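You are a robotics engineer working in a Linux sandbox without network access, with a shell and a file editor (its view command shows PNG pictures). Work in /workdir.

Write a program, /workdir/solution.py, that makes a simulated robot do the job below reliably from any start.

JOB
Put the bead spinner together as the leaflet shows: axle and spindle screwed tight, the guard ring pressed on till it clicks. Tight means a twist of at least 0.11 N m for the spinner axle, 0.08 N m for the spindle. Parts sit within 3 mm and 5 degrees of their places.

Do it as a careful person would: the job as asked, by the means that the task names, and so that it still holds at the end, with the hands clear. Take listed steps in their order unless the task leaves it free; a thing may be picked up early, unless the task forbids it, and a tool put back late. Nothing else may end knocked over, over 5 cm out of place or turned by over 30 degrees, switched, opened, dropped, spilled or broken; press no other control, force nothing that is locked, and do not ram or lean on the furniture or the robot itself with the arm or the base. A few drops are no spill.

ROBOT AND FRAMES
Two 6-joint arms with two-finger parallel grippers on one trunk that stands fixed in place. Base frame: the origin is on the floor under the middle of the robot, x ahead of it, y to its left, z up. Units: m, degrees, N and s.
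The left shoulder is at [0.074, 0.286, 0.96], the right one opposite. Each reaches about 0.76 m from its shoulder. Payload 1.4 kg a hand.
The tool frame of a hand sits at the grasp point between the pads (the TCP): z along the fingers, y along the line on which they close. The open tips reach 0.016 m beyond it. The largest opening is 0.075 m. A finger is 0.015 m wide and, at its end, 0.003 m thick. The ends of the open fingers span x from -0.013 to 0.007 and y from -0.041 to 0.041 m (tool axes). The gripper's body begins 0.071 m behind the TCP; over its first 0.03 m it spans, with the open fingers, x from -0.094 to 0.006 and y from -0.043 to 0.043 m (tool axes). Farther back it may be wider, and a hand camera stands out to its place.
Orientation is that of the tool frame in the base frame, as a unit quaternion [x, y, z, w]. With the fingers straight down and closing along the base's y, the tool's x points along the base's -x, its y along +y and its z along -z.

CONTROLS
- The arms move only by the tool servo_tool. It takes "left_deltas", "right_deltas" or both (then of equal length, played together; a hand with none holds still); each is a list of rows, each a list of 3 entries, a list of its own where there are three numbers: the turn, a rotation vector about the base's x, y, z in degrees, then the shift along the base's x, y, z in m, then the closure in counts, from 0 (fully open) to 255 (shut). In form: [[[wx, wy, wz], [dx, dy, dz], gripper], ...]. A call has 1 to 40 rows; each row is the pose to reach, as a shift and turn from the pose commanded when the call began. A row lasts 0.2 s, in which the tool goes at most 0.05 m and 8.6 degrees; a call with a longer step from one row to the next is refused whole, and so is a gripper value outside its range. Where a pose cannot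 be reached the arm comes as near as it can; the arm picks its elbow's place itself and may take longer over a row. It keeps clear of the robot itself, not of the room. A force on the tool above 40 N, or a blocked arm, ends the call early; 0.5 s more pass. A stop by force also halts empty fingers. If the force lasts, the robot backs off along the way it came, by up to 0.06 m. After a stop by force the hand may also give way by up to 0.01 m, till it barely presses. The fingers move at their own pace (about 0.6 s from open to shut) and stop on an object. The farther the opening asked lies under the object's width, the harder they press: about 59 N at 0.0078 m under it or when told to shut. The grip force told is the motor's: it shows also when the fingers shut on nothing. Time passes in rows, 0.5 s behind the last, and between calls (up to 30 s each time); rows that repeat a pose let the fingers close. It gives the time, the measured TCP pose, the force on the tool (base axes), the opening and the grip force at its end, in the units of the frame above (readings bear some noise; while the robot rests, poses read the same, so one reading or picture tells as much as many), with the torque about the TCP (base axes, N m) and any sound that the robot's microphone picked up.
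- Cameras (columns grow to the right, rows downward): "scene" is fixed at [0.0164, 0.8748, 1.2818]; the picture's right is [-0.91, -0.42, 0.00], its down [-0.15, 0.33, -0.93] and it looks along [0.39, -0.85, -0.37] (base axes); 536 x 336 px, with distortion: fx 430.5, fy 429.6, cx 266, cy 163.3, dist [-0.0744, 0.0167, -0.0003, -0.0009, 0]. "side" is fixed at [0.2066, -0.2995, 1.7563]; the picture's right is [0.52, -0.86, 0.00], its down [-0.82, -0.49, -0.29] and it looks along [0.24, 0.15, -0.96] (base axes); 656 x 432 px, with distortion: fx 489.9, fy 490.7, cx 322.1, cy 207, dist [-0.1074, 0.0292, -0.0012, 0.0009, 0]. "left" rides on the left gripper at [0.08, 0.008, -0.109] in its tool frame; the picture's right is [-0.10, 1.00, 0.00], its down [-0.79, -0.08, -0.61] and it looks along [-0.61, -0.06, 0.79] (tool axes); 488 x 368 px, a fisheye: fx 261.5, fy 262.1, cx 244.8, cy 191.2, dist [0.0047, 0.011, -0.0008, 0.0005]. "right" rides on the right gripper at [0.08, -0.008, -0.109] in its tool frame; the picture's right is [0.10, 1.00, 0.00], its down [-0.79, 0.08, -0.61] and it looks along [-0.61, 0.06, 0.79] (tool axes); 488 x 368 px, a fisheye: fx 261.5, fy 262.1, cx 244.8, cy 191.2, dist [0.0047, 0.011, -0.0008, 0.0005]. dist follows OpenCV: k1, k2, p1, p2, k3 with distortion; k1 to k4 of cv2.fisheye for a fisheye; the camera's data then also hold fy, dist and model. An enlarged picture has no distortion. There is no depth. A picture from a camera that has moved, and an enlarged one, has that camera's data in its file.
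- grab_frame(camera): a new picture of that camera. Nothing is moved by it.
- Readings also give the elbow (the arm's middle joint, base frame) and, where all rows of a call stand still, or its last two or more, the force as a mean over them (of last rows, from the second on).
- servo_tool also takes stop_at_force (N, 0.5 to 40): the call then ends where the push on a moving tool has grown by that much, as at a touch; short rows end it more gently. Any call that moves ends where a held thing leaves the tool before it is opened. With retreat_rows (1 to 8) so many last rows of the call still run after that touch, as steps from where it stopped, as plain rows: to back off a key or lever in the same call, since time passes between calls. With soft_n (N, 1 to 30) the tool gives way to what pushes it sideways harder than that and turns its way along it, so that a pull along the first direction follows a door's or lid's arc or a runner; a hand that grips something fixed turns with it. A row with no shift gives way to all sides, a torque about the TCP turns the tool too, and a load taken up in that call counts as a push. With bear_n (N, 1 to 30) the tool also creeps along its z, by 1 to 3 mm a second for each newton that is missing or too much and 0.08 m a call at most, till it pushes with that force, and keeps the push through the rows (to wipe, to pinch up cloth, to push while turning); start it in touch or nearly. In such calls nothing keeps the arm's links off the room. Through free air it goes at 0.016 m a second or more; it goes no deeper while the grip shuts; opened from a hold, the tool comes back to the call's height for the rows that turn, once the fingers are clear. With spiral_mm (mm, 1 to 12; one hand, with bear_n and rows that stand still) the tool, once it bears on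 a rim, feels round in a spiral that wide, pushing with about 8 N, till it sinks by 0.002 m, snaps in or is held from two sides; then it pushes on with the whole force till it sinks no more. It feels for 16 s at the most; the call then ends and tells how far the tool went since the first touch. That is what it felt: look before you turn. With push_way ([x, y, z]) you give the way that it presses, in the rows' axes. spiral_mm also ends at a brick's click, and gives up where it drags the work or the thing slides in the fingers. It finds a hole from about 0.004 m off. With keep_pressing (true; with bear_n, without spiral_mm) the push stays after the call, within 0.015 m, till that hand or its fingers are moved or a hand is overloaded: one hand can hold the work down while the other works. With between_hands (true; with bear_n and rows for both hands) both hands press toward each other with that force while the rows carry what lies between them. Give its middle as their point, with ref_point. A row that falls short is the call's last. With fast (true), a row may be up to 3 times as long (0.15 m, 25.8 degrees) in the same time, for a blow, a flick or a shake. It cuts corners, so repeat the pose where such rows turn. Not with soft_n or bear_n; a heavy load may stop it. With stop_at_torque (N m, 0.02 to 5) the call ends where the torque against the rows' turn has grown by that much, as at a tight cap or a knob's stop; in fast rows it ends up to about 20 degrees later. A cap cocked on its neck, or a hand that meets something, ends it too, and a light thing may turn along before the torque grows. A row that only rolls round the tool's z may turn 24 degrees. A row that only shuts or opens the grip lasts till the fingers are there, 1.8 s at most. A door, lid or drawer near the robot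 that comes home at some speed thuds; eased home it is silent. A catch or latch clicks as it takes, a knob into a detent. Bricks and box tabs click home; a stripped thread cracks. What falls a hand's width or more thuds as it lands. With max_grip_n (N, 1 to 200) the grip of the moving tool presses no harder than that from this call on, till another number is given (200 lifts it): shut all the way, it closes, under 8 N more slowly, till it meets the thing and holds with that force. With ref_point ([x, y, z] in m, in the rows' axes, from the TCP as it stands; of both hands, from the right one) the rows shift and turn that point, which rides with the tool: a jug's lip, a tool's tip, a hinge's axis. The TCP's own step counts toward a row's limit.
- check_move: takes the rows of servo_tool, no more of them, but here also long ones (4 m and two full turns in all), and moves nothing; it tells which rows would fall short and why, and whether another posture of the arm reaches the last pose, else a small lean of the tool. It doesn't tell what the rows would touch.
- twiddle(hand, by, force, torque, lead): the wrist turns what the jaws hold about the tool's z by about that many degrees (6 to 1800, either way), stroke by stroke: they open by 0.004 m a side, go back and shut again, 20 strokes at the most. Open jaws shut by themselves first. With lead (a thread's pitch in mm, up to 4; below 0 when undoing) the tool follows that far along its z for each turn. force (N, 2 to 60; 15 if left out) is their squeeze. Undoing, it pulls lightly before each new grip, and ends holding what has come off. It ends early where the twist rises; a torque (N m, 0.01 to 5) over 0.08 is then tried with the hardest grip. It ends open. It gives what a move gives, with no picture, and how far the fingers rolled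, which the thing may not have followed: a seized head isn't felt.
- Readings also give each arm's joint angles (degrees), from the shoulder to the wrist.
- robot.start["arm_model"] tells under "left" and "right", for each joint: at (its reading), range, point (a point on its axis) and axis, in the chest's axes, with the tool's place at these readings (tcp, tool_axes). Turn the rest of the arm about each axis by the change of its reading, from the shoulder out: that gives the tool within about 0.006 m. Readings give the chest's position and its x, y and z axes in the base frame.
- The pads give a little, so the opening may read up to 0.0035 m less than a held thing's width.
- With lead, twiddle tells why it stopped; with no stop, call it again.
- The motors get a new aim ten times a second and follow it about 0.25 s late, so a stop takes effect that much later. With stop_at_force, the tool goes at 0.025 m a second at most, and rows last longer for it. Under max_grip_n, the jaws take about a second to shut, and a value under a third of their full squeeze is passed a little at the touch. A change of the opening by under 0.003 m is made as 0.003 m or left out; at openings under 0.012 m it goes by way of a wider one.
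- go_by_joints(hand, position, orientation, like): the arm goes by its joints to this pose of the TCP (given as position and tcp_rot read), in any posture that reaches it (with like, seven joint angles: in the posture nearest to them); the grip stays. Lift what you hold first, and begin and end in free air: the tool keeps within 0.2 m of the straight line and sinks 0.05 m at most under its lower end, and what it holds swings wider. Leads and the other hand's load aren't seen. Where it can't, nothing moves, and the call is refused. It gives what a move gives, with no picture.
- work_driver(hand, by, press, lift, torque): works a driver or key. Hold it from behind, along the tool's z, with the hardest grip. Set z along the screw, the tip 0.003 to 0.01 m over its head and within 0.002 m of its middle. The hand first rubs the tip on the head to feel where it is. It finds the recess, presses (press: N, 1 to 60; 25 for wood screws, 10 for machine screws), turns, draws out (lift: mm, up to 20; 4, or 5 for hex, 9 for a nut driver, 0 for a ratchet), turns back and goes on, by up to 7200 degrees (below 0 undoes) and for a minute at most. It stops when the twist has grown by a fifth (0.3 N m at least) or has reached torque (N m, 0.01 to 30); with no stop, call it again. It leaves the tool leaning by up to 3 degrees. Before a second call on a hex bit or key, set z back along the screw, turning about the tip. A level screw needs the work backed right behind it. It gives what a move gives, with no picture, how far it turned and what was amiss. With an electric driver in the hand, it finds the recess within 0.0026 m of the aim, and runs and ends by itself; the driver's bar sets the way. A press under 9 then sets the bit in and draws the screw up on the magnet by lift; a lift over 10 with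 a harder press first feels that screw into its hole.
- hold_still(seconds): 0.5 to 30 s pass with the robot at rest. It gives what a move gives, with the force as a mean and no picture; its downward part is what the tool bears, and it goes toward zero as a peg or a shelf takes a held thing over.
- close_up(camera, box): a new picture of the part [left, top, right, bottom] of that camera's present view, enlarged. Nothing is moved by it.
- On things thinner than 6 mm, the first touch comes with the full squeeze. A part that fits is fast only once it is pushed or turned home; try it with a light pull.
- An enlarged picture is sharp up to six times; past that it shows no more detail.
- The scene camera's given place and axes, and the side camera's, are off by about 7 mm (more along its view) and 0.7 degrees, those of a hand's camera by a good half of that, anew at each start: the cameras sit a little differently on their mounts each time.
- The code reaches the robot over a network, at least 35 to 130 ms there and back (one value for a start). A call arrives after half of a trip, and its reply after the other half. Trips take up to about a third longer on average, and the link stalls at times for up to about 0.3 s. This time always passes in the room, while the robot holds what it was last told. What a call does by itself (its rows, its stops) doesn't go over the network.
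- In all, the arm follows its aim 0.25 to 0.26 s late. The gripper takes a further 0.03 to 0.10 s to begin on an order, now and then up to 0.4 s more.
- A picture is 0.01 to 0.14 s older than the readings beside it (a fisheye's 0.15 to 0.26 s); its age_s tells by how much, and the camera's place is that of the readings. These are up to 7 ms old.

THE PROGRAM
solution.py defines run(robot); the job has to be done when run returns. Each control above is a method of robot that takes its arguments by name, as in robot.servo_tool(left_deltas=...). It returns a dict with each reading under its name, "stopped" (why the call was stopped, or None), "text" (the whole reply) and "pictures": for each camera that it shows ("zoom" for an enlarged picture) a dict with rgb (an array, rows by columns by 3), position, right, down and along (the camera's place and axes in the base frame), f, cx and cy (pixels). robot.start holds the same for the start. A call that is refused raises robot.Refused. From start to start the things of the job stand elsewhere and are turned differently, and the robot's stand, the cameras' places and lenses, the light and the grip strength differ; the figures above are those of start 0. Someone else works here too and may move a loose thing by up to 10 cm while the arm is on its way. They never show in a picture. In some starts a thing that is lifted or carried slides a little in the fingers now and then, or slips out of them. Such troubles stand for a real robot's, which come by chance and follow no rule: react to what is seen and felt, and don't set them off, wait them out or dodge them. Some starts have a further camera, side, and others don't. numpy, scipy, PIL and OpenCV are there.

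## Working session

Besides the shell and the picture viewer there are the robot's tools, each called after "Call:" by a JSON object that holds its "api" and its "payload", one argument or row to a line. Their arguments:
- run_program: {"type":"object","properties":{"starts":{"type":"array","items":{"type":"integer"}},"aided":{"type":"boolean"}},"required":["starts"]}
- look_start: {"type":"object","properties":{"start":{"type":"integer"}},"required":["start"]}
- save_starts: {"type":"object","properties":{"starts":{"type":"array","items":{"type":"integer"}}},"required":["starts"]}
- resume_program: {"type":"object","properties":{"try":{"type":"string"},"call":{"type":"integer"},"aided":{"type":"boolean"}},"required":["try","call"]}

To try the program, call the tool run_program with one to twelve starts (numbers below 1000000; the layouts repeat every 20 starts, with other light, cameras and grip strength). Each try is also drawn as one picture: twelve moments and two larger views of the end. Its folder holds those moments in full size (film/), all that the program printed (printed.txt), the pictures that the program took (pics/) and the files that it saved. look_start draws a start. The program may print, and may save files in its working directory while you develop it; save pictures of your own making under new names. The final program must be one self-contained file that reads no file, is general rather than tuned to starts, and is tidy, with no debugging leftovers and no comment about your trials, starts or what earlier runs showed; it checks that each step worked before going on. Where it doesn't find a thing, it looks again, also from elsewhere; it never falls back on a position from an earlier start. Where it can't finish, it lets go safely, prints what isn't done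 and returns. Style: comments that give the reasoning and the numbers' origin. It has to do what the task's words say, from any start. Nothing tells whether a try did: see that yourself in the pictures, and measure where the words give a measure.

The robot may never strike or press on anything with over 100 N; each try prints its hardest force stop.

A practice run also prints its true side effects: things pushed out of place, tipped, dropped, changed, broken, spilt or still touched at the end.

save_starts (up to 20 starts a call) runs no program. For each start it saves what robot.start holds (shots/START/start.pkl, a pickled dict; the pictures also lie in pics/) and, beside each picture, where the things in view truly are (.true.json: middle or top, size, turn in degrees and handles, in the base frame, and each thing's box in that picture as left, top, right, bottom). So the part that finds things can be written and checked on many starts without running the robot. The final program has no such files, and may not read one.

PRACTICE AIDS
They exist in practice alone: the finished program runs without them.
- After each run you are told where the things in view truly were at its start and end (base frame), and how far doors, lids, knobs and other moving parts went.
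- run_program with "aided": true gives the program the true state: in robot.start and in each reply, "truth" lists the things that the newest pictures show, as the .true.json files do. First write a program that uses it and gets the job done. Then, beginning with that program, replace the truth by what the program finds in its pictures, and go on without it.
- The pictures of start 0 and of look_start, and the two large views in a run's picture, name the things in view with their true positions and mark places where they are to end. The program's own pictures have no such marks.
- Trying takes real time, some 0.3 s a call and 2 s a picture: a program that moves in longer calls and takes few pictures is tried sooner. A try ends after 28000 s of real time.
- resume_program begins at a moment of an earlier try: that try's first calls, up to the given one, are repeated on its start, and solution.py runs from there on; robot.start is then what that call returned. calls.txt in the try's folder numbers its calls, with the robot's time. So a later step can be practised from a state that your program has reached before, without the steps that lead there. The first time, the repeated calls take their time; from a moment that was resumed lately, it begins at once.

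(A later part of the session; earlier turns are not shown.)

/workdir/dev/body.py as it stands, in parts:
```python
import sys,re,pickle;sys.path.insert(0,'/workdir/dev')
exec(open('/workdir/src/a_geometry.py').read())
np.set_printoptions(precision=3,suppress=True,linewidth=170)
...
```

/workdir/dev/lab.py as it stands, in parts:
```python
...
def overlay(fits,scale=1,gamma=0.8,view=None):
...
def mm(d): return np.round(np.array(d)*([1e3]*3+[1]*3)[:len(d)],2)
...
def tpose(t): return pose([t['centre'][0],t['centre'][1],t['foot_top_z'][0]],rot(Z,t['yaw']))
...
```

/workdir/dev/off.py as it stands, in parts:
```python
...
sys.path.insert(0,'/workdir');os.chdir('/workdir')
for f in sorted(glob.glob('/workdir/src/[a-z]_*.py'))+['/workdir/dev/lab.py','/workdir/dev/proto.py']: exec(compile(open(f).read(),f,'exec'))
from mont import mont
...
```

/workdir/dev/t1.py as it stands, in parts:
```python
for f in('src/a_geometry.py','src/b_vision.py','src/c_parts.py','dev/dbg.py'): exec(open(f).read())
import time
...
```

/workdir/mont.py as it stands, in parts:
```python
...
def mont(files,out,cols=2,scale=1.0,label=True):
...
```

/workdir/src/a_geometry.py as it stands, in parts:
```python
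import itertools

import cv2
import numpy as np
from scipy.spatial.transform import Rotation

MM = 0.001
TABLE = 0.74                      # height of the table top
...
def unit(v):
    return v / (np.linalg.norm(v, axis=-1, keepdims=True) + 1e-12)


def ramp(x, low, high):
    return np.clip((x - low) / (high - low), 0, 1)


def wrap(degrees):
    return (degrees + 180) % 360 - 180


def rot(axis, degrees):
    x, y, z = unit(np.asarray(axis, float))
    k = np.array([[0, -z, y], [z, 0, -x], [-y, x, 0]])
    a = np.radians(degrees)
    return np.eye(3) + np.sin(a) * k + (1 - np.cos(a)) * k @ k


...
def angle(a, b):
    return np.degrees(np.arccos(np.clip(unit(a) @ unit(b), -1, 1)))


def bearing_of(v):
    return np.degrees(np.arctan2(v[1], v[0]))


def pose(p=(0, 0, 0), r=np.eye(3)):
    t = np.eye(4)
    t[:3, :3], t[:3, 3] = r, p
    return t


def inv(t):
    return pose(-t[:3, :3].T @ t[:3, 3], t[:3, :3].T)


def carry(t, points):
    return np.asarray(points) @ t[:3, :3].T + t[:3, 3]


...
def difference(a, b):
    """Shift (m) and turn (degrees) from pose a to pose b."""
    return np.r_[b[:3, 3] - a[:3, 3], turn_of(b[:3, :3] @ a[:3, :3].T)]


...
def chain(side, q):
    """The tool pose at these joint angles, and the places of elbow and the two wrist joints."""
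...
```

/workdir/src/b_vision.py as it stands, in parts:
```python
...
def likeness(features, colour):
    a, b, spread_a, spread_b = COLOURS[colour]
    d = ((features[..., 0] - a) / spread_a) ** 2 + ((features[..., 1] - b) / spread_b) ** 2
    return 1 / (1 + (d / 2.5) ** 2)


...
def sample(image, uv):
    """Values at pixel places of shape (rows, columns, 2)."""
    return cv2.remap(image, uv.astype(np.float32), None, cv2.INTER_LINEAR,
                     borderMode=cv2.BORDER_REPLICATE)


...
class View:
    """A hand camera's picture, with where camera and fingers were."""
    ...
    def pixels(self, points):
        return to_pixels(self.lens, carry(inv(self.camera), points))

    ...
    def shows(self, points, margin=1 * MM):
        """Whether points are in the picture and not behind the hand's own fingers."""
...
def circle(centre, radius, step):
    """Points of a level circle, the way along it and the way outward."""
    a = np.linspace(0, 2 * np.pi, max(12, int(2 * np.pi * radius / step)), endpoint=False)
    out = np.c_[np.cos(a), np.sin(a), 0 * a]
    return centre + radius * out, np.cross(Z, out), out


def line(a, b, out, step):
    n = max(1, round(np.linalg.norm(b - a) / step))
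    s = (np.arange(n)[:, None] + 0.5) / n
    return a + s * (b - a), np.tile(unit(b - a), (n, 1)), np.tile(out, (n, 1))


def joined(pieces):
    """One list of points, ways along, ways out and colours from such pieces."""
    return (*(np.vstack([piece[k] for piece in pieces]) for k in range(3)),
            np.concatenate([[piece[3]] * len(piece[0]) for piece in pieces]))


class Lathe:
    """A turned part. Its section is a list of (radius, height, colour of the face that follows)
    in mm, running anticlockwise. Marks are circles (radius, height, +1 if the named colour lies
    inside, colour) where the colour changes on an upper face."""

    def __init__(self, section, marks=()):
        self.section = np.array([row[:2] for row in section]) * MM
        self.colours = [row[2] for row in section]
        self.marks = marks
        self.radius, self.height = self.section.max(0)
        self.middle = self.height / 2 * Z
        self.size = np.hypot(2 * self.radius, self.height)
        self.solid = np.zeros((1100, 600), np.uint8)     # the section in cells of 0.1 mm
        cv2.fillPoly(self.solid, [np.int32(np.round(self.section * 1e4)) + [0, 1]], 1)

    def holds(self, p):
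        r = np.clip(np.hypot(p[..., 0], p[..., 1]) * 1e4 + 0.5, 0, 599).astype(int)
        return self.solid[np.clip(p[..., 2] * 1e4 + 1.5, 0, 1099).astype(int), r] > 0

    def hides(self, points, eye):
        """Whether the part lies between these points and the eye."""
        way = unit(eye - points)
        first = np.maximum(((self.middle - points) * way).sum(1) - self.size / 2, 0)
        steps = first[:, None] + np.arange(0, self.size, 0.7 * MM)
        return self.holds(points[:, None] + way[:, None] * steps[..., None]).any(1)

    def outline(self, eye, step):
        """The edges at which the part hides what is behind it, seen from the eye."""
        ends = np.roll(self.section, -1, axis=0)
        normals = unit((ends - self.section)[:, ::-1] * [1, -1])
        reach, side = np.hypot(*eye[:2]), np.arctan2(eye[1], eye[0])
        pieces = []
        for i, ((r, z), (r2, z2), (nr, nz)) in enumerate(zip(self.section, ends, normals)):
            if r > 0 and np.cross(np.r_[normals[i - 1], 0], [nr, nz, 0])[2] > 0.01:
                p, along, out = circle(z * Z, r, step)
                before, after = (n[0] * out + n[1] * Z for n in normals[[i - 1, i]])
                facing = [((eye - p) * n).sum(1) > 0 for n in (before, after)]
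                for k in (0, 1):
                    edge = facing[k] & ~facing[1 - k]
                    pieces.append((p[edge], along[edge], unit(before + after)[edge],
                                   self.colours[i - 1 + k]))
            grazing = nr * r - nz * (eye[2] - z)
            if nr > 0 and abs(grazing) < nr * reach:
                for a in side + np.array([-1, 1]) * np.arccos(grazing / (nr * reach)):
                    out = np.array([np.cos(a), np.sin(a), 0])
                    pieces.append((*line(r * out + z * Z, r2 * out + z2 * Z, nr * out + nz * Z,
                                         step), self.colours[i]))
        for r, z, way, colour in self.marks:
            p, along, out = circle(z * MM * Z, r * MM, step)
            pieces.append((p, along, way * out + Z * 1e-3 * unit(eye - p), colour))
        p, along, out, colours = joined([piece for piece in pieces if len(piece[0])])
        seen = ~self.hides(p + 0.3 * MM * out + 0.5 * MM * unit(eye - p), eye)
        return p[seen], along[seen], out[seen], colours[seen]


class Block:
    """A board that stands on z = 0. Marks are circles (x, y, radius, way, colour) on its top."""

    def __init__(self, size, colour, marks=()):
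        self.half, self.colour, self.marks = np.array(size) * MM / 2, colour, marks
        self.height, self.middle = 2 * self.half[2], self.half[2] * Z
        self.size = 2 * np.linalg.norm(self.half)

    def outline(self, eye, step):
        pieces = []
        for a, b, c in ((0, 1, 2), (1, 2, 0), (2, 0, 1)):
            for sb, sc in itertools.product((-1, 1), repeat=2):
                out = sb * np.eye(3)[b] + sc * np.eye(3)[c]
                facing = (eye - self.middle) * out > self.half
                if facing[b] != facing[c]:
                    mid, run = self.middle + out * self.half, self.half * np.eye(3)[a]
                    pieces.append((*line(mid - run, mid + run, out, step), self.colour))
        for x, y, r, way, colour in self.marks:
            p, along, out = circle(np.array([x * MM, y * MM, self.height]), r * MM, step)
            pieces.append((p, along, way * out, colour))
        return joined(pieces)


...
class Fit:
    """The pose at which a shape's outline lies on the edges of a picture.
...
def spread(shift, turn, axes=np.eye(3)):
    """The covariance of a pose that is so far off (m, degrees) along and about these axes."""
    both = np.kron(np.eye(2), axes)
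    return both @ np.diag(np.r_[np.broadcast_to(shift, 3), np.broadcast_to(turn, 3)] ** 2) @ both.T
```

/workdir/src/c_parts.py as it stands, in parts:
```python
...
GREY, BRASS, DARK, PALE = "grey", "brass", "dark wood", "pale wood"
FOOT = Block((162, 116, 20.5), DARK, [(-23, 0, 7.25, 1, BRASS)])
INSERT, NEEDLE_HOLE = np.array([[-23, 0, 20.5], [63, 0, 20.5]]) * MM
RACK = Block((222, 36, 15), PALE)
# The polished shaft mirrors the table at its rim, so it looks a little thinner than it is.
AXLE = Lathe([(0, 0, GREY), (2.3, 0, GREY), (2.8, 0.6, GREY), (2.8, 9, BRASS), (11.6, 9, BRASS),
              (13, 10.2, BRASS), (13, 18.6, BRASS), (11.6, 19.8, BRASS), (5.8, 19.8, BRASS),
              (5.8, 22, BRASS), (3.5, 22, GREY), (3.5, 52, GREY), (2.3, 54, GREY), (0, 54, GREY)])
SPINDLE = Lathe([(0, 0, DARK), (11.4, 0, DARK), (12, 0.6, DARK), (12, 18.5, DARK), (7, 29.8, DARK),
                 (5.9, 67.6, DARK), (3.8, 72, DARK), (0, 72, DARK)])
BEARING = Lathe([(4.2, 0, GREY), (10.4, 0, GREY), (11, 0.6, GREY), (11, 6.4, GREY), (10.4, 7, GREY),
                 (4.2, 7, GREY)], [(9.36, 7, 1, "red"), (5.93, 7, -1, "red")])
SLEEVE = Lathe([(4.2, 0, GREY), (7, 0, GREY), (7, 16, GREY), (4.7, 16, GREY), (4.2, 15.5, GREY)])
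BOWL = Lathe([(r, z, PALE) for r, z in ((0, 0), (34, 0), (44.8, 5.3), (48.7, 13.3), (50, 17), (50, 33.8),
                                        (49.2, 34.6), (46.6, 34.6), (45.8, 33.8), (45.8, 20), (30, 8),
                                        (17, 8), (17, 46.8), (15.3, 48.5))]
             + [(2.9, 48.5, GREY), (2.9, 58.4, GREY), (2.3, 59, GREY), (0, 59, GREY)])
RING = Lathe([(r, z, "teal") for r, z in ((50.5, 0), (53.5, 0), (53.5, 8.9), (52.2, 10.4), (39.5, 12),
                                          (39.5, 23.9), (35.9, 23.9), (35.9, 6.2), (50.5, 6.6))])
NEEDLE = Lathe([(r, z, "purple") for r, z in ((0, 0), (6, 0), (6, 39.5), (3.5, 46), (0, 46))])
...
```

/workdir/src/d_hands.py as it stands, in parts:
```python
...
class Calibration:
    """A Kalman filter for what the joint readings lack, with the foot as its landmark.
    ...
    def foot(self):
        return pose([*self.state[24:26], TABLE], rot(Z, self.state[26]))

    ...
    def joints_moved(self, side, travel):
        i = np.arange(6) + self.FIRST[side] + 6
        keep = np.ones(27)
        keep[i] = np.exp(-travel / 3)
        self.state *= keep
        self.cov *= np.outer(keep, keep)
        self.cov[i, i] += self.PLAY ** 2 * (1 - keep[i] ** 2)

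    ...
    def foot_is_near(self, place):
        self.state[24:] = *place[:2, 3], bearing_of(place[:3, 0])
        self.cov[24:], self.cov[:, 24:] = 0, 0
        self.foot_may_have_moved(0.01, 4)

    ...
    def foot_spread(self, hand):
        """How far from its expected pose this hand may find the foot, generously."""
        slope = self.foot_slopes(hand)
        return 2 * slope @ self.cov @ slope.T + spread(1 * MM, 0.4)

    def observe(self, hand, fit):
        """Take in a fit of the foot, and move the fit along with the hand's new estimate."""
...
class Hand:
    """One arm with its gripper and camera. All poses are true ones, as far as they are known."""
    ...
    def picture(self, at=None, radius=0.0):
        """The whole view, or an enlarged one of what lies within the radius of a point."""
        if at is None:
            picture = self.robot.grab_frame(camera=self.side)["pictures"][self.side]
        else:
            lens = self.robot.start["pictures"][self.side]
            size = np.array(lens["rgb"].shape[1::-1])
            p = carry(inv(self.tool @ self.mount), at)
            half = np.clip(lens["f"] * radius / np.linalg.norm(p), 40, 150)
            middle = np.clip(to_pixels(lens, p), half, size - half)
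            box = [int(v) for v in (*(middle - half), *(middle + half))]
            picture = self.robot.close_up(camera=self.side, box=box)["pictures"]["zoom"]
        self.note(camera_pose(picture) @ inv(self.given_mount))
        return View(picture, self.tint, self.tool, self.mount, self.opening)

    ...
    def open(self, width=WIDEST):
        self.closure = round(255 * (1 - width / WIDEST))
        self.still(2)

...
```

View /workdir/v/a.png

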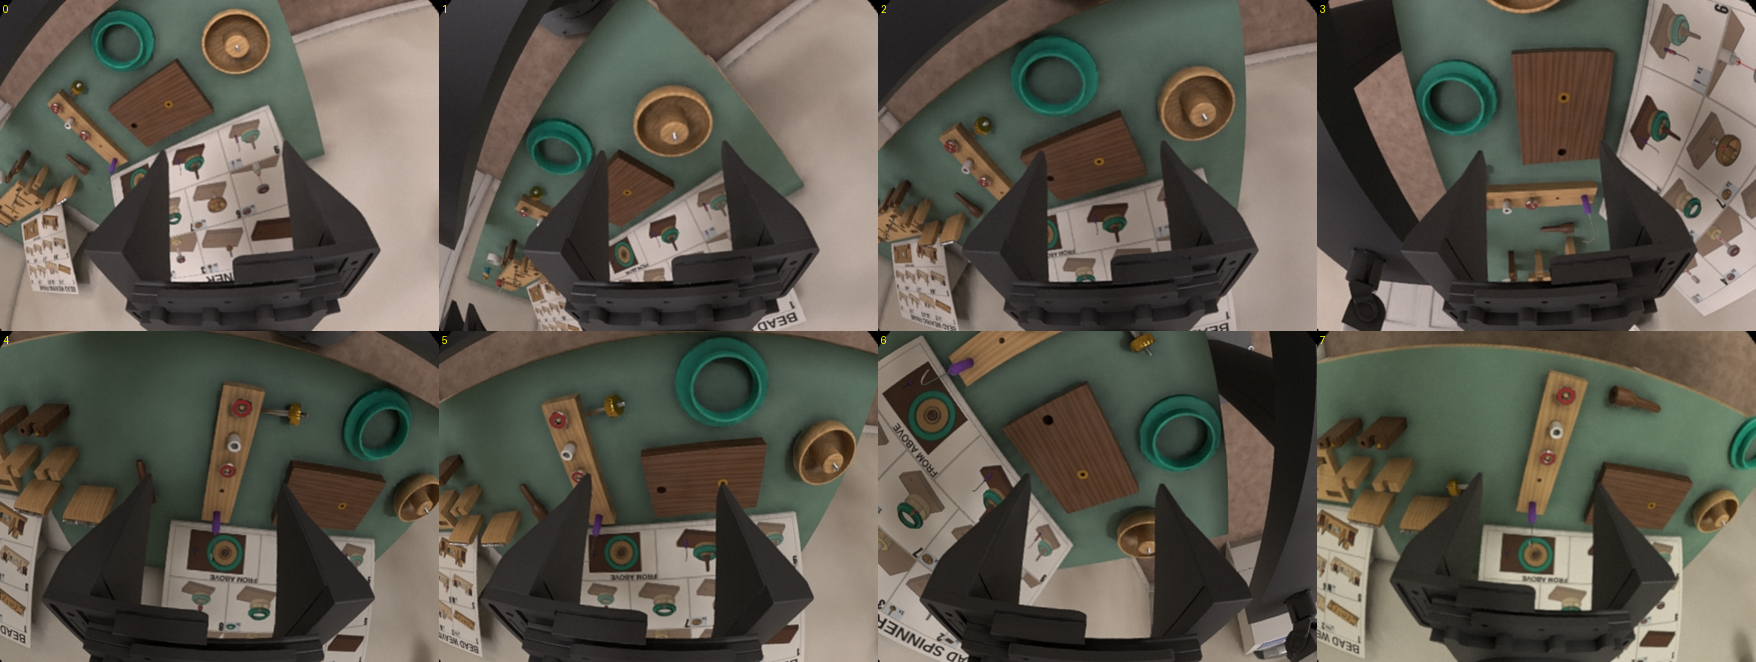

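```bash
cd /workdir && cp -r src src_old1 && python - <<'E'
import re
s=open('src/b_vision.py').read()
old=s[s.index('class Lathe:'):s.index('    def holds(self, p):')]
new='''class Lathe:
    """A turned part. Its section is a list of (radius, height, colour of the face that follows)
    in mm, running anticlockwise."""

    def __init__(self, section):
        self.section = np.array([row[:2] for row in section]) * MM
        self.colours = [row[2] for row in section]
        self.radius, self.height = self.section.max(0)
        self.middle = self.height / 2 * Z
        self.size = np.hypot(2 * self.radius, self.height)
        self.solid = np.zeros((1100, 600), np.uint8)     # the section in cells of 0.1 mm
        cv2.fillPoly(self.solid, [np.int32(np.round(self.section * 1e4)) + [0, 1]], 1)

    @functools.cache
    def surface(self, step):
        """Points all over the part, and their colours."""
        rings = [(*circle(z * Z, r, step), colour)
                 for a, b, colour in zip(self.section, np.roll(self.section, -1, 0), self.colours)
                 for r, z in np.linspace(a, b, int(np.hypot(*(b - a)) / step) + 1, endpoint=False)]
        return joined(rings)[::3]

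'''
s=s.replace(old,new)
old=s[s.index('        for r, z, way, colour in self.marks:\n            p, along, out = circle(z * MM * Z'):s.index('        p, along, out, colours = joined([piece')]
s=s.replace(old,'')
s=s.replace('''            grazing = nr * r''','''            elif self.colours[i] != self.colours[i - 1] and min(nz, normals[i - 1, 1]) > 0.99:
                pieces.append((*circle(z * Z, r, step), self.colours[i]))
            grazing = nr * r''')
s=s.replace('''class Block:
    """A board that stands on z = 0. Marks are circles (x, y, radius, way, colour) on its top."""
''','''class Stack:
    """Turned parts on one axis, given as (part, height of its lower end)."""

    def __init__(self, members):
        self.members = members
        self.height = max(shape.height + z for shape, z in members)
        self.middle = self.height / 2 * Z
        self.size = np.hypot(2 * max(shape.radius for shape, _ in members), self.height)

    def hides(self, points, eye):
        return np.any([shape.hides(points - z * Z, eye - z * Z) for shape, z in self.members], axis=0)

    def outline(self, eye, step):
        p, along, out, colours = (np.concatenate(column) for column in zip(*(
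            (p + z * Z, *rest) for shape, z in self.members
            for p, *rest in [shape.outline(eye - z * Z, step)])))
        seen = ~self.hides(p + 0.3 * MM * out + 0.5 * MM * unit(eye - p), eye)
        return p[seen], along[seen], out[seen], colours[seen]


class Block:
    """A board that stands on z = 0. Marks are circles (x, radius, colour) on its top's middle
    line; one without a colour is a hole."""
''')
s=s.replace('''        self.size = 2 * np.linalg.norm(self.half)

''','''        self.size = 2 * np.linalg.norm(self.half)

    @functools.cache
    def surface(self, step):
        p = box(self.middle - self.half, self.middle + self.half, step)
        colours = np.full(len(p), self.colour)
        for x, r, colour in self.marks:
            colours[np.linalg.norm(p - [x * MM, 0, self.height], axis=1) < r * MM] = colour or self.colour
        return p, colours

    def hides(self, points, eye):
        ends = (self.middle + [-self.half, self.half] - points[:, None]) / (eye - points + 1e-12)[:, None]
        return np.maximum(ends.min(1).max(1), 0) < ends.max(1).min(1)

''')
s=s.replace('''        for x, y, r, way, colour in self.marks:
            p, along, out = circle(np.array([x * MM, y * MM, self.height]), r * MM, step)
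            pieces.append((p, along, way * out, colour))
''','''        for x, r, colour in self.marks:
            p, along, out = circle(np.array([x * MM, 0, self.height]), r * MM, step / 2)
            pieces.append((p, along, out, colour) if colour else (p, along, -out, self.colour))
''')
s=s.replace('''def joined(pieces):''','''def box(low, high, step):
    """Points all over the faces of a box."""
    p = np.stack(np.meshgrid(*(np.linspace(a, b, int((b - a) / step) + 2) for a, b in zip(low, high))), -1)
    return p[(np.isclose(p, low) | np.isclose(p, high)).any(-1)]


def joined(pieces):''')
open('src/b_vision.py','w').write(s)
s=open('src/c_parts.py').read()
s=s.replace('[(-23, 0, 7.25, 1, BRASS)]','[(-23, 7.25, BRASS), (63, 6.5, None)]').replace('(222, 36, 15)','(216, 44, 15)')
s=s.replace('''                 (4.2, 7, GREY)], [(9.36, 7, 1, "red"), (5.93, 7, -1, "red")])''','''                 (9.36, 7, "red"), (5.93, 7, GREY), (4.2, 7, GREY)])''')
open('src/c_parts.py','w').write(s)
s=open('src/a_geometry.py').read()
s=s.replace('import itertools\n','import functools\nimport itertools\n').replace('from scipy.spatial.transform','from scipy.ndimage import distance_transform_edt\nfrom scipy.spatial import cKDTree\nfrom scipy.spatial.transform')
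open('src/a_geometry.py','w').write(s)
s=open('dev/proto.py').read();open('dev/proto.py','w').write(s[:s.index('STACK=')])
s=open('src/d_hands.py').read()
s=s.replace('''            box = [int(v) for v in (*(middle - half), *(middle + half))]
            picture = self.robot.close_up(camera=self.side, box=box)["pictures"]["zoom"]''','''            corners = [int(v) for v in (*(middle - half), *(middle + half))]
            picture = self.robot.close_up(camera=self.side, box=corners)["pictures"]["zoom"]''')
open('src/d_hands.py','w').write(s)
E
cat > src/e_finding.py <<'E'


# ---------------------------------------------------------------- finding things on the table

def plan_grid(cell):
    """The part of the table's plane that the arms can work on."""
    return np.stack(np.meshgrid(np.arange(0.15, 0.78, cell), np.arange(-0.6, 0.46, cell), TABLE,
                                indexing="ij"), -1)[:, :, 0]


CELL = 2 * MM
PLAN = plan_grid(CELL)


def resting(shape, tilt=0, level=0):
    """A shape over the origin, tipped toward +x, that rests so many mm above the table."""
    r = rot(Y, tilt)
    low = (shape.surface(CELL)[0] @ r[2]).min()
    return pose((TABLE + level * MM - low) * Z - r @ shape.middle * [1, 1, 0], r)


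def squared(shape, place):
    """A turned part's pose without the roll about its own axis, which no picture shows: a
    standing one is set upright, and a lying one gets its x downward."""
    if isinstance(shape, Block):
        return pose(place[:3, 3], rot(Z, bearing_of(place[:3, 0])))
    axis = place[:3, 2]
    r = np.eye(3) if axis[2] > 0.9 else rot(Z, bearing_of(axis)) @ rot(Y, angle(axis, Z))
    return pose(carry(place, shape.middle) - r @ shape.middle, r)


def stencils(shape, rest):
    """For each colour of a resting shape, a filter that answers to that colour where the shape
    has it from above, and to its lack around the shape; and the mean height of what shows."""
    p, colours = shape.surface(CELL / 2)
    p = carry(rest, p)
    order, half = np.argsort(p[:, 2]), int(shape.size / 2 / CELL) + 6
    top = np.full((2 * half + 1,) * 2, -1)
    top[tuple(np.round(p[order, :2] / CELL).astype(int).T + half)] = order
    away = distance_transform_edt(top < 0)
    around = (away > 1.5) & (away < 4.5)
    masks = {colour: (top >= 0) & (colours[top] == colour) for colour in set(colours)}
    return ({colour: np.float32(mask / mask.sum() - 0.8 * around / around.sum())
             for colour, mask in masks.items() if mask.sum() > 15}, p[top[top >= 0], 2].mean())


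def sightings(view, shape, rest, allowed, count=3):
    """The likeliest places of a shape that rests so, by its colours, as (score, pose)."""
    filters, level = stencils(shape, rest)
    uv = view.pixels(raised_plan(level))
    features, inside = sample(view.features, uv), ((uv > 0) & (uv < view.size - 1)).all(-1)
    maps = {colour: np.float32(likeness(features, colour) * inside) for colour in filters}
    headings = [0] if isinstance(shape, Lathe) and rest[2, 2] > 0.9 else range(0, 360, 12)
    scores = []
    for heading in headings:
        scores.append(0)
        for colour, kernel in filters.items():
            spin = cv2.getRotationMatrix2D((len(kernel) // 2,) * 2, heading, 1)
            scores[-1] += cv2.filter2D(maps[colour], -1, cv2.warpAffine(kernel, spin, kernel.shape))
    best, found = np.max(scores, axis=0) / len(filters) * allowed, []
    for _ in range(count):
        i, j = np.unravel_index(best.argmax(), best.shape)
        if best[i, j] < 0.12:
            break
        heading = headings[np.argmax([score[i, j] for score in scores])]
        found.append((best[i, j], pose(PLAN[i, j] * [1, 1, 0], rot(Z, heading)) @ rest))
        best[np.linalg.norm(PLAN - PLAN[i, j], axis=2) < 0.6 * shape.size] = 0
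    return found


def raised_plan(height):
    return PLAN + (height - TABLE) * Z


def rest_spread(shape, place, shift, rise):
    """How far off a resting part may be: mostly along the table, and in its heading."""
    upright = isinstance(shape, Lathe) and place[2, 2] > 0.9
    return spread([shift, shift, rise], [1, 1, 0.01 if upright else min(8, 2 * shift / MM)])


def search(views, shape, rests, allowed=1.0, rise=2 * MM):
    """The best fit of a shape in any of the views, with its merit; None if nothing is like it."""
    seen = [(score, place, view) for view in views for rest in rests
            for score, place in sightings(view, shape, rest, allowed)]
    fits = []
    for score, place, view in sorted(seen, key=lambda s: -s[0])[:8]:
        fit = Fit(view, shape, place, rest_spread(shape, place, 4 * MM + rise, rise))
        fit.merit = (fit.support + score) / 2 * ramp(fit.count, 8, 24)
        fits.append(fit)
    return max(fits, key=lambda fit: fit.merit, default=None)
E
cat > dev/t2.py <<'E'
exec(open('/workdir/dev/off.py').read())
import time
class FH:
    def __init__(s,side,cal): s.side,s.calibration,s.read=side,cal,None
    joints=Hand.joints;tool=Hand.tool
def load(run):
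    d=pickle.load(open(run+'/survey.pkl','rb'));cal=Calibration();H={s:FH(s,cal) for s in('left','right')};V=[];log=[]
    for i,e in enumerate(d['views']):
        h=H[e['side']]
        if h.read is not None: cal.joints_moved(h.side,abs(e['read']-h.read))
        h.read=e['read'];v=View(e['lens'],e['tint'],h.tool,e['mount'],e['opening'])
        if i==0:
            f=search([v],FOOT,[resting(FOOT)],rise=.008);log.append('m%.2f'%f.merit);cal.foot_is_near(f.pose)
        f=Fit(v,FOOT,cal.foot,cal.foot_spread(h));log.append('%.2f/%d'%(f.support,f.count))
        if f.support>.6: cal.observe(h,f)
        V.append((v,cal.foot))
    for v,F in V: v.tool=cal.foot@inv(F)@v.tool
    return [v for v,_ in V],cal,d['truth'],log
if __name__=='__main__':
  for s in sys.argv[2:]:
    V,cal,T,log=load('runs/%s_start%s'%(sys.argv[1],s));t=T['spinner foot'][0]
    print('start',s,'foot',mm(cal.foot[:2,3]-t['centre'][:2]),round(wrap(cal.state[26]-t['yaw']),1),*log);t0=time.time();out=[]
    for n,sh,rests in(('peg block',RACK,[(0,0)]),('spinner axle',AXLE,[(90,0),(105,0)]),('spindle',SPINDLE,[(97,0)]),('spinner bowl',BOWL,[(0,0)]),('guard ring',RING,[(0,0)]),('ball bearing',BEARING,[(0,25),(0,0)]),('spacer sleeve',SLEEVE,[(0,25),(0,0),(90,0)]),('beading needle',NEEDLE,[(0,4),(90,0)])):
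        f=search(V,sh,[resting(sh,*r) for r in rests])
        if f is None: out.append(n[-6:]+' NONE');continue
        c=carry(f.pose,sh.middle);e=min((c-np.array(t['centre']) for t in T[n]),key=np.linalg.norm)
        out.append('%s m%.2f s%.2f (%d,%d)%s'%(n[-5:],f.merit,f.support,*(e[:2]*1e3),' h%d t%d'%(bearing_of(f.pose[:3,2]),angle(f.pose[:3,2],Z)) if f.pose[2,2]<.9 else ''))
    print('   ',' | '.join(out),'%.0fs'%(time.time()-t0))
E
python dev/t2.py 033 0 1 2 3 4 5 6 7 8 9
```

```text
start 0 foot [16.23  1.9 ] 0.0 m0.83 0.95/102 0.94/70 0.92/104 0.92/149 0.88/82 0.93/123 0.77/146
    block m0.79 s0.98 (13,-6) |  axle m0.68 s0.79 (14,6) h92 t104 | indle m0.89 s1.00 (13,2) h84 t97 |  bowl m0.81 s0.88 (18,7) |  ring m0.80 s0.83 (14,4) | aring m0.39 s0.45 (-11,-15) | leeve m0.89 s0.93 (14,-8) | eedle m0.87 s1.00 (55,-1) h7 t91 35s
start 1 foot [1.16 0.65] 0.2 m0.79 0.93/98 1.00/56 0.86/110 0.93/141 0.79/94 0.93/115 0.81/150
    block m0.83 s0.98 (7,4) |  axle m0.72 s0.84 (-1,2) h25 t90 | indle m0.88 s0.96 (-2,-4) h-32 t96 |  bowl m0.78 s0.93 (0,2) |  ring m0.75 s0.79 (0,1) | aring m0.40 s0.43 (18,4) | leeve m0.92 s1.00 (14,4) | eedle m0.88 s1.00 (13,-6) 34s
start 2 foot [16.42  0.24] -2.7 m0.84 0.88/126 0.86/73 0.91/150 0.90/71 0.77/145
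    block m0.84 s0.94 (9,-6) |  axle m0.80 s0.94 (7,0) h-11 t90 | indle m0.83 s0.95 (15,4) h29 t96 |  bowl m0.79 s0.81 (27,1) |  ring m0.72 s0.73 (22,5) | aring m0.43 s0.43 (7,-3) | leeve m0.86 s0.92 (10,-5) | eedle m0.87 s1.00 (22,-6) 19s
start 3 foot [4.93 4.01] -1.3 m0.77 0.88/93 0.89/64 0.84/106 0.88/139 0.87/85 0.94/122 0.79/147
    block m0.87 s0.94 (2,0) |  axle m0.75 s0.81 (3,2) h-154 t89 | indle m0.86 s1.00 (1,-2) h-51 t97 |  bowl m0.80 s0.86 (8,5) |  ring m0.78 s0.83 (6,10) | aring m0.48 s0.49 (1,0) | leeve m0.89 s0.92 (3,-1) | eedle m0.88 s1.00 (38,-6) h157 t90 26s
start 4 foot [17.43 -6.87] -0.9 m0.82 0.95/94 0.92/75 0.96/102 0.93/150 0.84/77 0.93/126 0.83/148
    block m0.85 s0.94 (16,-5) |  axle m0.78 s0.88 (13,-6) h-31 t89 | indle m0.86 s1.00 (12,-9) h162 t96 |  bowl m0.76 s0.83 (19,0) |  ring m0.77 s0.82 (17,-4) | aring m0.41 s0.47 (25,0) | leeve m0.95 s1.00 (12,-9) | eedle m0.83 s0.96 (55,0) h-168 t90 24s
start 5 foot [2.07 3.43] 2.7 m0.77 0.93/90 0.82/56 0.86/104 0.89/141 0.84/79 0.92/111 0.83/145
    block m0.76 s0.96 (3,-9) |  axle m0.70 s0.77 (4,-7) h51 t90 | indle m0.83 s1.00 (6,-7) h178 t97 |  bowl m0.79 s0.77 (-5,8) |  ring m0.76 s0.79 (-3,-1) | aring m0.36 s0.37 (-15,-13) | leeve m0.94 s1.00 (7,-11) | eedle m0.88 s1.00 (55,0) h-173 t90 22s
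start 6 foot [14.37 -4.7 ] -1.6 m0.81 0.87/113 0.90/68 0.89/119 0.91/147 0.87/90 0.98/121 0.80/161
    block m0.85 s0.97 (9,-5) |  axle m0.68 s0.75 (10,-1) h-78 t105 | indle m0.88 s0.96 (6,-6) h-169 t96 |  bowl m0.90 s0.92 (15,0) |  ring m0.77 s0.87 (13,-4) | aring m0.40 s0.36 (7,-3) | leeve m0.91 s1.00 (23,-1) | eedle m0.87 s1.00 (22,-11) 21s
start 7 foot [-3.29 -5.03] -2.2 m0.82 0.93/107 0.86/79 1.00/111 0.74/147 0.91/53 0.87/128 0.85/148
    block m0.78 s0.98 (-6,-5) |  axle m0.76 s0.91 (-12,-1) h117 t89 | indle m0.89 s1.00 (-5,0) h-125 t97 |  bowl m0.88 s0.88 (0,-4) |  ring m0.74 s0.83 (3,2) | aring m0.66 s0.85 (-10,0) | leeve m0.93 s1.00 (-8,0) | eedle m0.88 s1.00 (2,-3) 19s
start 8 foot [-9.9   1.19] 0.9 m0.79 0.89/93 0.95/76 0.94/130 0.95/147 1.00/62 0.99/109 0.71/151
    block m0.87 s0.97 (-5,-2) |  axle m0.74 s0.87 (-6,-1) h-57 t91 | indle m0.87 s0.98 (-9,0) h109 t96 |  bowl m0.77 s0.82 (-9,0) |  ring m0.72 s0.78 (-9,0) | aring m0.59 s0.80 (-14,2) | leeve m0.92 s1.00 (-8,0) | eedle m0.87 s1.00 (27,-3) h166 t90 21s
start 9 foot [12.26  0.8 ] -0.7 m0.81 0.89/117 1.00/90 0.87/123 0.93/153 1.00/69 0.99/110 0.72/148
    block m0.86 s0.97 (10,0) |  axle m0.73 s0.86 (10,0) h-54 t89 | indle m0.90 s1.00 (10,0) h-64 t96 |  bowl m0.77 s0.89 (14,1) |  ring m0.77 s0.82 (12,1) | aring m0.45 s0.51 (10,0) | leeve m0.91 s1.00 (10,0) | eedle m0.85 s1.00 (51,-4) h167 t90 26s
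```

```bash
cd /workdir && cat > dev/t3.py <<'E'
__name__='x';exec(open('/workdir/dev/t2.py').read())
ims=[]
for s in (0,8,9):
    V,cal,T,log=load('runs/033_start%d'%s)
    for v in (V[3],V[-1]):
        f=Fit(v,FOOT,cal.foot,spread(.002,1));im=overlay([f],3);c=(v.pixels(cal.foot[:3,3])*3).astype(int);ims.append(im[max(0,c[1]-280):c[1]+280,max(0,c[0]-280):c[0]+280])
mont(ims,'v/a.png',3,0.9)
E
python dev/t3.py
```

```text
(no output)
```

View /workdir/v/a.png

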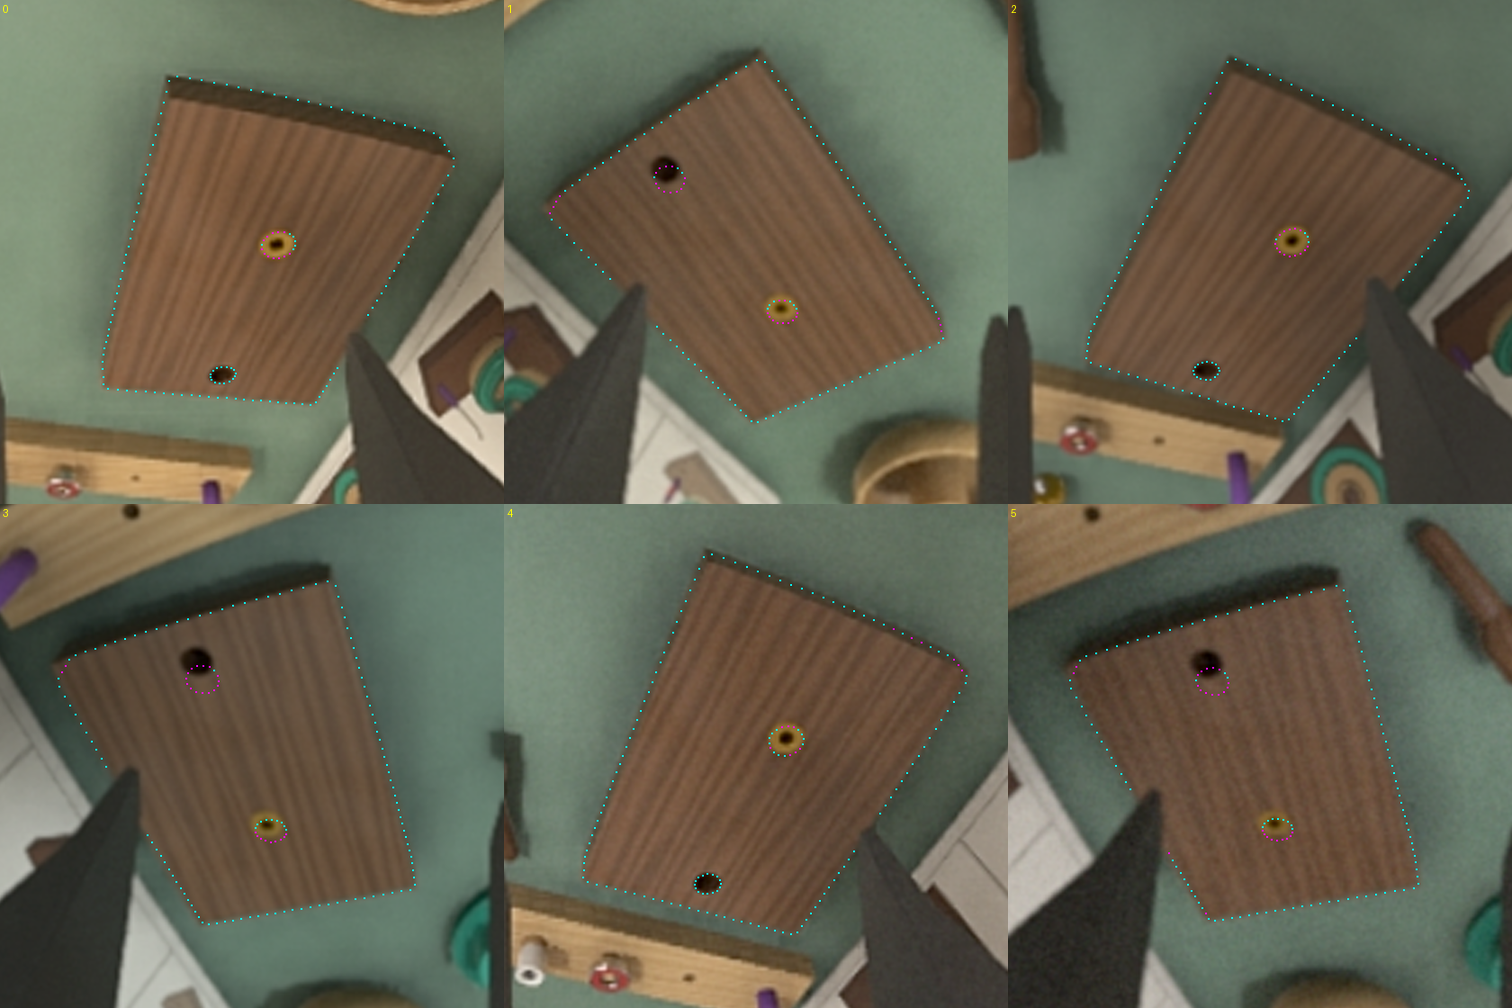

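```bash
cd /workdir && python - <<'E'
s=open('src/b_vision.py').read()
s=s.replace('''                if facing[b] != facing[c]:
''','''                # A side in shadow hides its lower edge, so the top's edges always count.
                if facing[b] != facing[c] or out[2] > 0:
''')
open('src/b_vision.py','w').write(s)
E
cat > dev/t3.py <<'E'
__name__='x';exec(open('/workdir/dev/t2.py').read())
ims=[]
for s in range(10):
    V,cal,T,log=load('runs/033_start%d'%s);t=T['spinner foot'][0]
    print('start',s,'foot',mm(cal.foot[:2,3]-t['centre'][:2]),round(wrap(cal.state[26]-t['yaw']),1),*log,'sd',mm(np.sqrt(np.diag(cal.cov))[24:26]),cal.state[:6],cal.state[12:18])
    if s in(8,9,0):
      for v in (V[3],V[-1]):
        f=Fit(v,FOOT,cal.foot,spread(.002,1));im=overlay([f],3);c=(v.pixels(cal.foot[:3,3])*3).astype(int);ims.append(im[max(0,c[1]-280):c[1]+280,max(0,c[0]-280):c[0]+280])
mont(ims,'v/a.png',3,0.7)
E
python dev/t3.py
```

```text
start 0 foot [10.64  0.28] -0.7 m0.78 0.87/138 0.88/104 0.91/137 0.78/206 0.86/123 0.95/153 0.62/202 sd [1.93 2.9 ] [ 0.22  0.12 -0.99 -1.24  0.13 -2.76] [-0.39  0.19 -0.8  -0.61 -0.35  3.51]
start 1 foot [-6.88 -1.67] -1.2 m0.68 0.71/133 0.82/88 0.91/160 0.96/196 0.84/140 0.95/145 0.61/208 sd [2.22 2.98] [-0.53  0.13 -0.06  2.26  0.08 -0.98] [-0.75 -0.32  0.2   0.87 -1.43  0.96]
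start 2 foot [10.95 -5.6 ] -3.4 m0.81 0.82/172 0.88/94 0.90/174 0.82/109 0.56/205 sd [3.09 3.11] [ 0.13 -0.32 -1.26 -2.24 -0.69 -0.96] [-0.34  0.28 -0.41  0.47  1.    4.49]
start 3 foot [1.68 3.29] -0.6 m0.68 0.67/131 0.89/82 0.80/150 0.93/165 0.86/114 0.95/152 0.63/204 sd [2.41 2.79] [ 0.07 -0.02 -0.29  0.96  1.49 -1.2 ] [-0.39 -0.02 -0.31  0.46 -1.21  1.35]
start 4 foot [11.93 -4.97] -1.8 m0.74 0.85/128 0.88/111 0.96/136 0.79/207 0.86/109 0.94/156 0.64/203 sd [2.16 3.1 ] [-0.45 -0.11 -0.91 -1.43 -1.88 -1.01] [ 0.52 -0.04 -0.93 -0.96  2.64  1.25]
start 5 foot [-7.96 -0.33] -0.9 m0.66 0.72/122 0.92/75 0.88/151 0.93/197 0.83/117 0.96/147 0.62/205 sd [2.14 2.91] [-0.06 -0.13  0.48  2.04 -1.05 -3.88] [-1.57  0.6  -0.75  2.94 -2.12  0.81]
start 6 foot [11.92  1.76] 0.1 m0.72 0.66/154 0.88/91 0.83/166 0.81/173 0.88/124 0.99/152 0.65/221 sd [2.28 2.64] [ 0.21 -0.19 -0.48 -2.61  1.   -1.44] [ 0.28  0.23 -1.03 -1.73  1.25 -0.13]
start 7 foot [-9.59 -5.86] -1.9 m0.79 0.89/130 0.84/118 0.99/142 0.65/201 0.90/83 0.86/159 0.77/206 sd [2.14 2.88] [ 1.09 -0.07 -0.4   2.08  1.09 -2.54] [-0.85  0.29  0.41  2.75  0.1   3.44]
start 8 foot [-16.9    2.43] 0.7 m0.80 0.90/121 0.87/115 0.92/159 0.72/203 0.84/94 0.98/140 0.78/209 sd [1.85 2.82] [-0.16 -0.3  -0.16  2.25 -0.05 -0.58] [ 0.79  0.01  0.46  3.4   1.17 -2.7 ]
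start 9 foot [ 7.47 -0.36] -0.7 m0.76 0.80/142 0.95/136 0.89/153 0.73/208 0.89/101 0.98/161 0.74/202 sd [2.22 3.04] [ 0.21 -0.35 -0.17 -1.69 -0.87 -3.2 ] [-0.44  0.28 -0.88  0.05  0.69  2.86]
```

View /workdir/v/a.png

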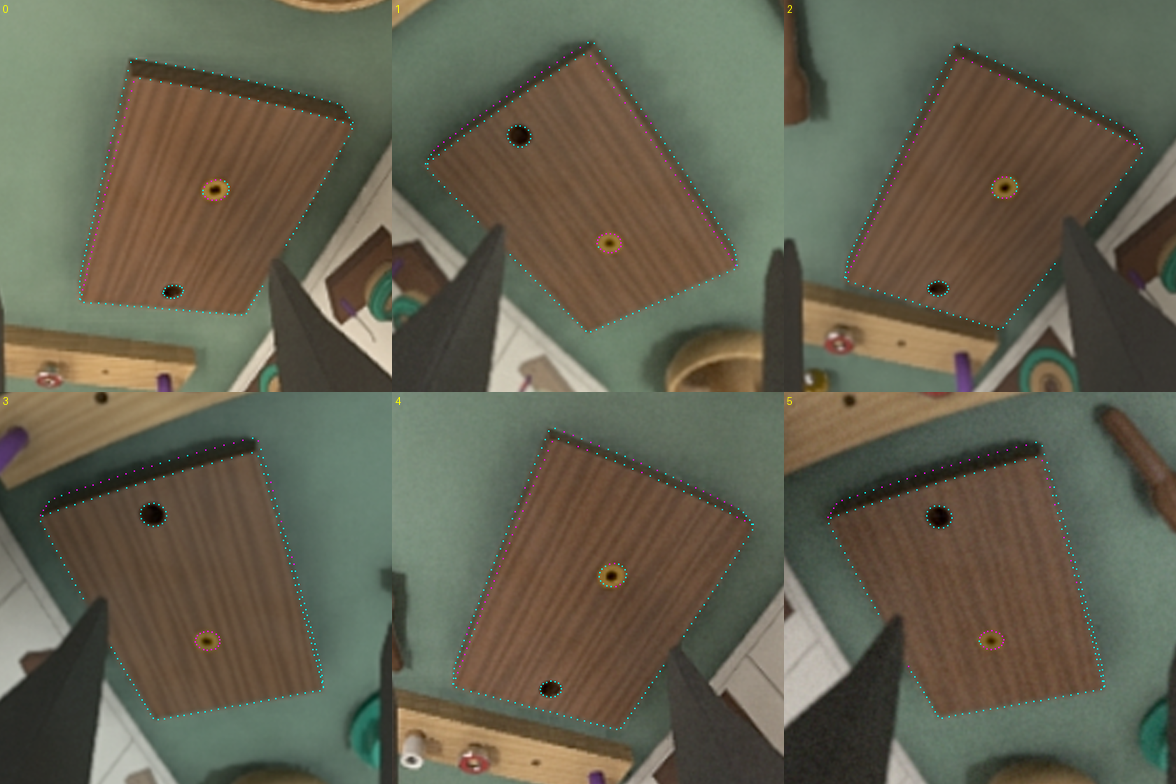

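```bash
cd /workdir && python - <<'E'
s=open('src/b_vision.py').read()
old=s[s.index('    def outline(self, eye, step):\n        pieces = []\n        for a, b, c in'):s.index('        for x, r, colour in self.marks:\n            p, along, out')]
new='''    def outline(self, eye, step):
        pieces = []
        for a, way in itertools.product((0, 1), (-1, 1)):
            out, run = way * np.eye(3)[a], self.half * np.eye(3)[1 - a]
            low = out * self.half
            # A side in shadow hides its lower edge, so the upper one counts too; where the side
            # shows so narrow that the two could be mistaken for each other, neither does.
            shown = self.height * np.sin(np.arctan2((eye - low) @ out, eye[2])) / step
            if not 0.3 < shown < 1:
                top = low + self.height * Z
                pieces.append((*line(top - run, top + run, out + Z, step), self.colour))
            if shown >= 1:
                pieces.append((*line(low - run, low + run, out - Z, step), self.colour))
'''
s=s.replace(old,new)
open('src/b_vision.py','w').write(s)
E
cat > dev/t4.py <<'E'
__name__='x';exec(open('/workdir/dev/t2.py').read())
O=[];D=[]
for s in range(10):
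    d=pickle.load(open('runs/033_start%d/survey.pkl'%s,'rb'));cal=Calibration();H={s:FH(s,cal) for s in('left','right')};log=[]
    cal.foot_is_near(tpose(d['truth']['spinner foot'][0]));cal.cov[24:,24:]=np.diag([.0005,.0005,.4])**2
    for i,e in enumerate(d['views']):
        h=H[e['side']]
        if h.read is not None: cal.joints_moved(h.side,abs(e['read']-h.read))
        h.read=e['read'];v=View(e['lens'],e['tint'],h.tool,e['mount'],e['opening'])
        f=Fit(v,FOOT,cal.foot,cal.foot_spread(h));g=difference(cal.foot,f.pose)
        if f.support>.55: cal.observe(h,f)
        x=difference(chain(h.side,h.read)[0],h.tool);D.append(x);log.append('%.2f(%d %d %d|%.0f %.0f %.0f)'%(f.support,*mm(x)))
    print(s,*log[1:]);O+=[cal.state[:6],cal.state[12:18]]
O=np.array(O);print(O.std(0));print(np.corrcoef(O.T));print(mm(np.mean(D,0)),mm(np.std(D,0)))
E
python dev/t4.py
```

```text
0 0.91(0 -2 9|-0 -1 -3) 0.86(-5 -6 7|-1 -1 -2) 0.91(0 -4 5|-0 -1 -3) 0.87(-2 0 6|1 -1 -3) 0.94(0 1 2|1 -0 -3) 0.79(-2 0 2|1 -0 -4)
1 0.80(-4 6 0|1 2 1) 0.89(0 8 -2|1 1 1) 0.95(0 9 -4|1 2 1) 0.86(2 0 0|1 0 -1) 0.95(2 -1 2|1 1 -1) 0.78(1 -1 0|1 0 -1)
2 0.90(3 -9 2|-3 -3 1) 0.88(-2 -11 4|-4 -1 2) 0.96(0 -4 3|-1 0 -2) 0.78(0 -5 1|-1 0 -3)
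3 0.88(-3 1 2|2 -1 -0) 0.91(-1 5 2|1 -0 -0) 0.93(0 1 0|2 -1 -1) 0.86(-2 0 6|1 0 -2) 0.95(0 0 2|1 1 -1) 0.67(-2 -2 1|1 1 -1)
4 0.86(-4 -3 12|-2 -1 1) 0.90(-9 -6 13|-3 1 1) 0.92(-4 0 10|-2 0 -0) 0.88(2 -2 4|-2 -1 1) 0.93(2 1 4|-2 -2 1) 0.80(1 1 5|-2 -2 0)
5 0.89(-5 1 0|0 2 -3) 0.86(-2 8 -1|1 2 -3) 0.92(0 7 -5|0 2 -3) 0.83(-5 -1 4|1 2 -2) 0.94(0 -6 0|1 3 -2) 0.78(-1 -9 -2|1 3 -2)
6 0.89(0 -2 10|-1 -2 -2) 0.94(-2 -3 12|-2 -1 -2) 0.90(4 -6 4|-2 -2 -2) 0.88(0 -3 5|-1 -2 -0) 0.99(1 1 3|0 -2 0) 0.82(1 2 4|0 -3 0)
7 0.83(-2 1 1|1 1 -2) 0.99(-1 2 0|1 1 -2) 0.80(0 5 1|2 0 -2) 0.92(1 -5 -9|-1 2 -3) 0.88(4 -11 -5|-1 2 -3) 0.90(-1 -10 -6|-2 2 -3)
8 0.93(5 4 -4|-0 1 -1) 0.93(6 6 -1|-0 1 -1) 0.87(5 4 -2|0 -0 -1) 0.87(-6 -5 -2|-2 2 2) 0.98(-1 -11 -4|-3 1 3) 0.72(-2 -9 -5|-3 1 3)
9 0.94(2 -2 3|-1 -2 -4) 0.88(-1 -4 2|-2 -1 -3) 0.94(0 -5 2|-2 -1 -3) 0.87(1 -2 3|-0 -0 -3) 0.98(1 0 2|-0 -1 -3) 0.72(-1 -1 2|-0 0 -3)
[0.7  1.32 1.13 1.61 1.17 1.94]
[[ 1.   -0.71  0.69 -0.71  0.44 -0.1 ]
 [-0.71  1.   -0.97  0.9   0.14 -0.23]
 [ 0.69 -0.97  1.   -0.88 -0.16  0.22]
 [-0.71  0.9  -0.88  1.    0.11 -0.21]
 [ 0.44  0.14 -0.16  0.11  1.   -0.01]
 [-0.1  -0.23  0.22 -0.21 -0.01  1.  ]]
[-0.66 -1.24  2.42 -0.39  0.01 -1.2 ] [3.66 5.8  5.18 1.48 1.43 1.71]
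```

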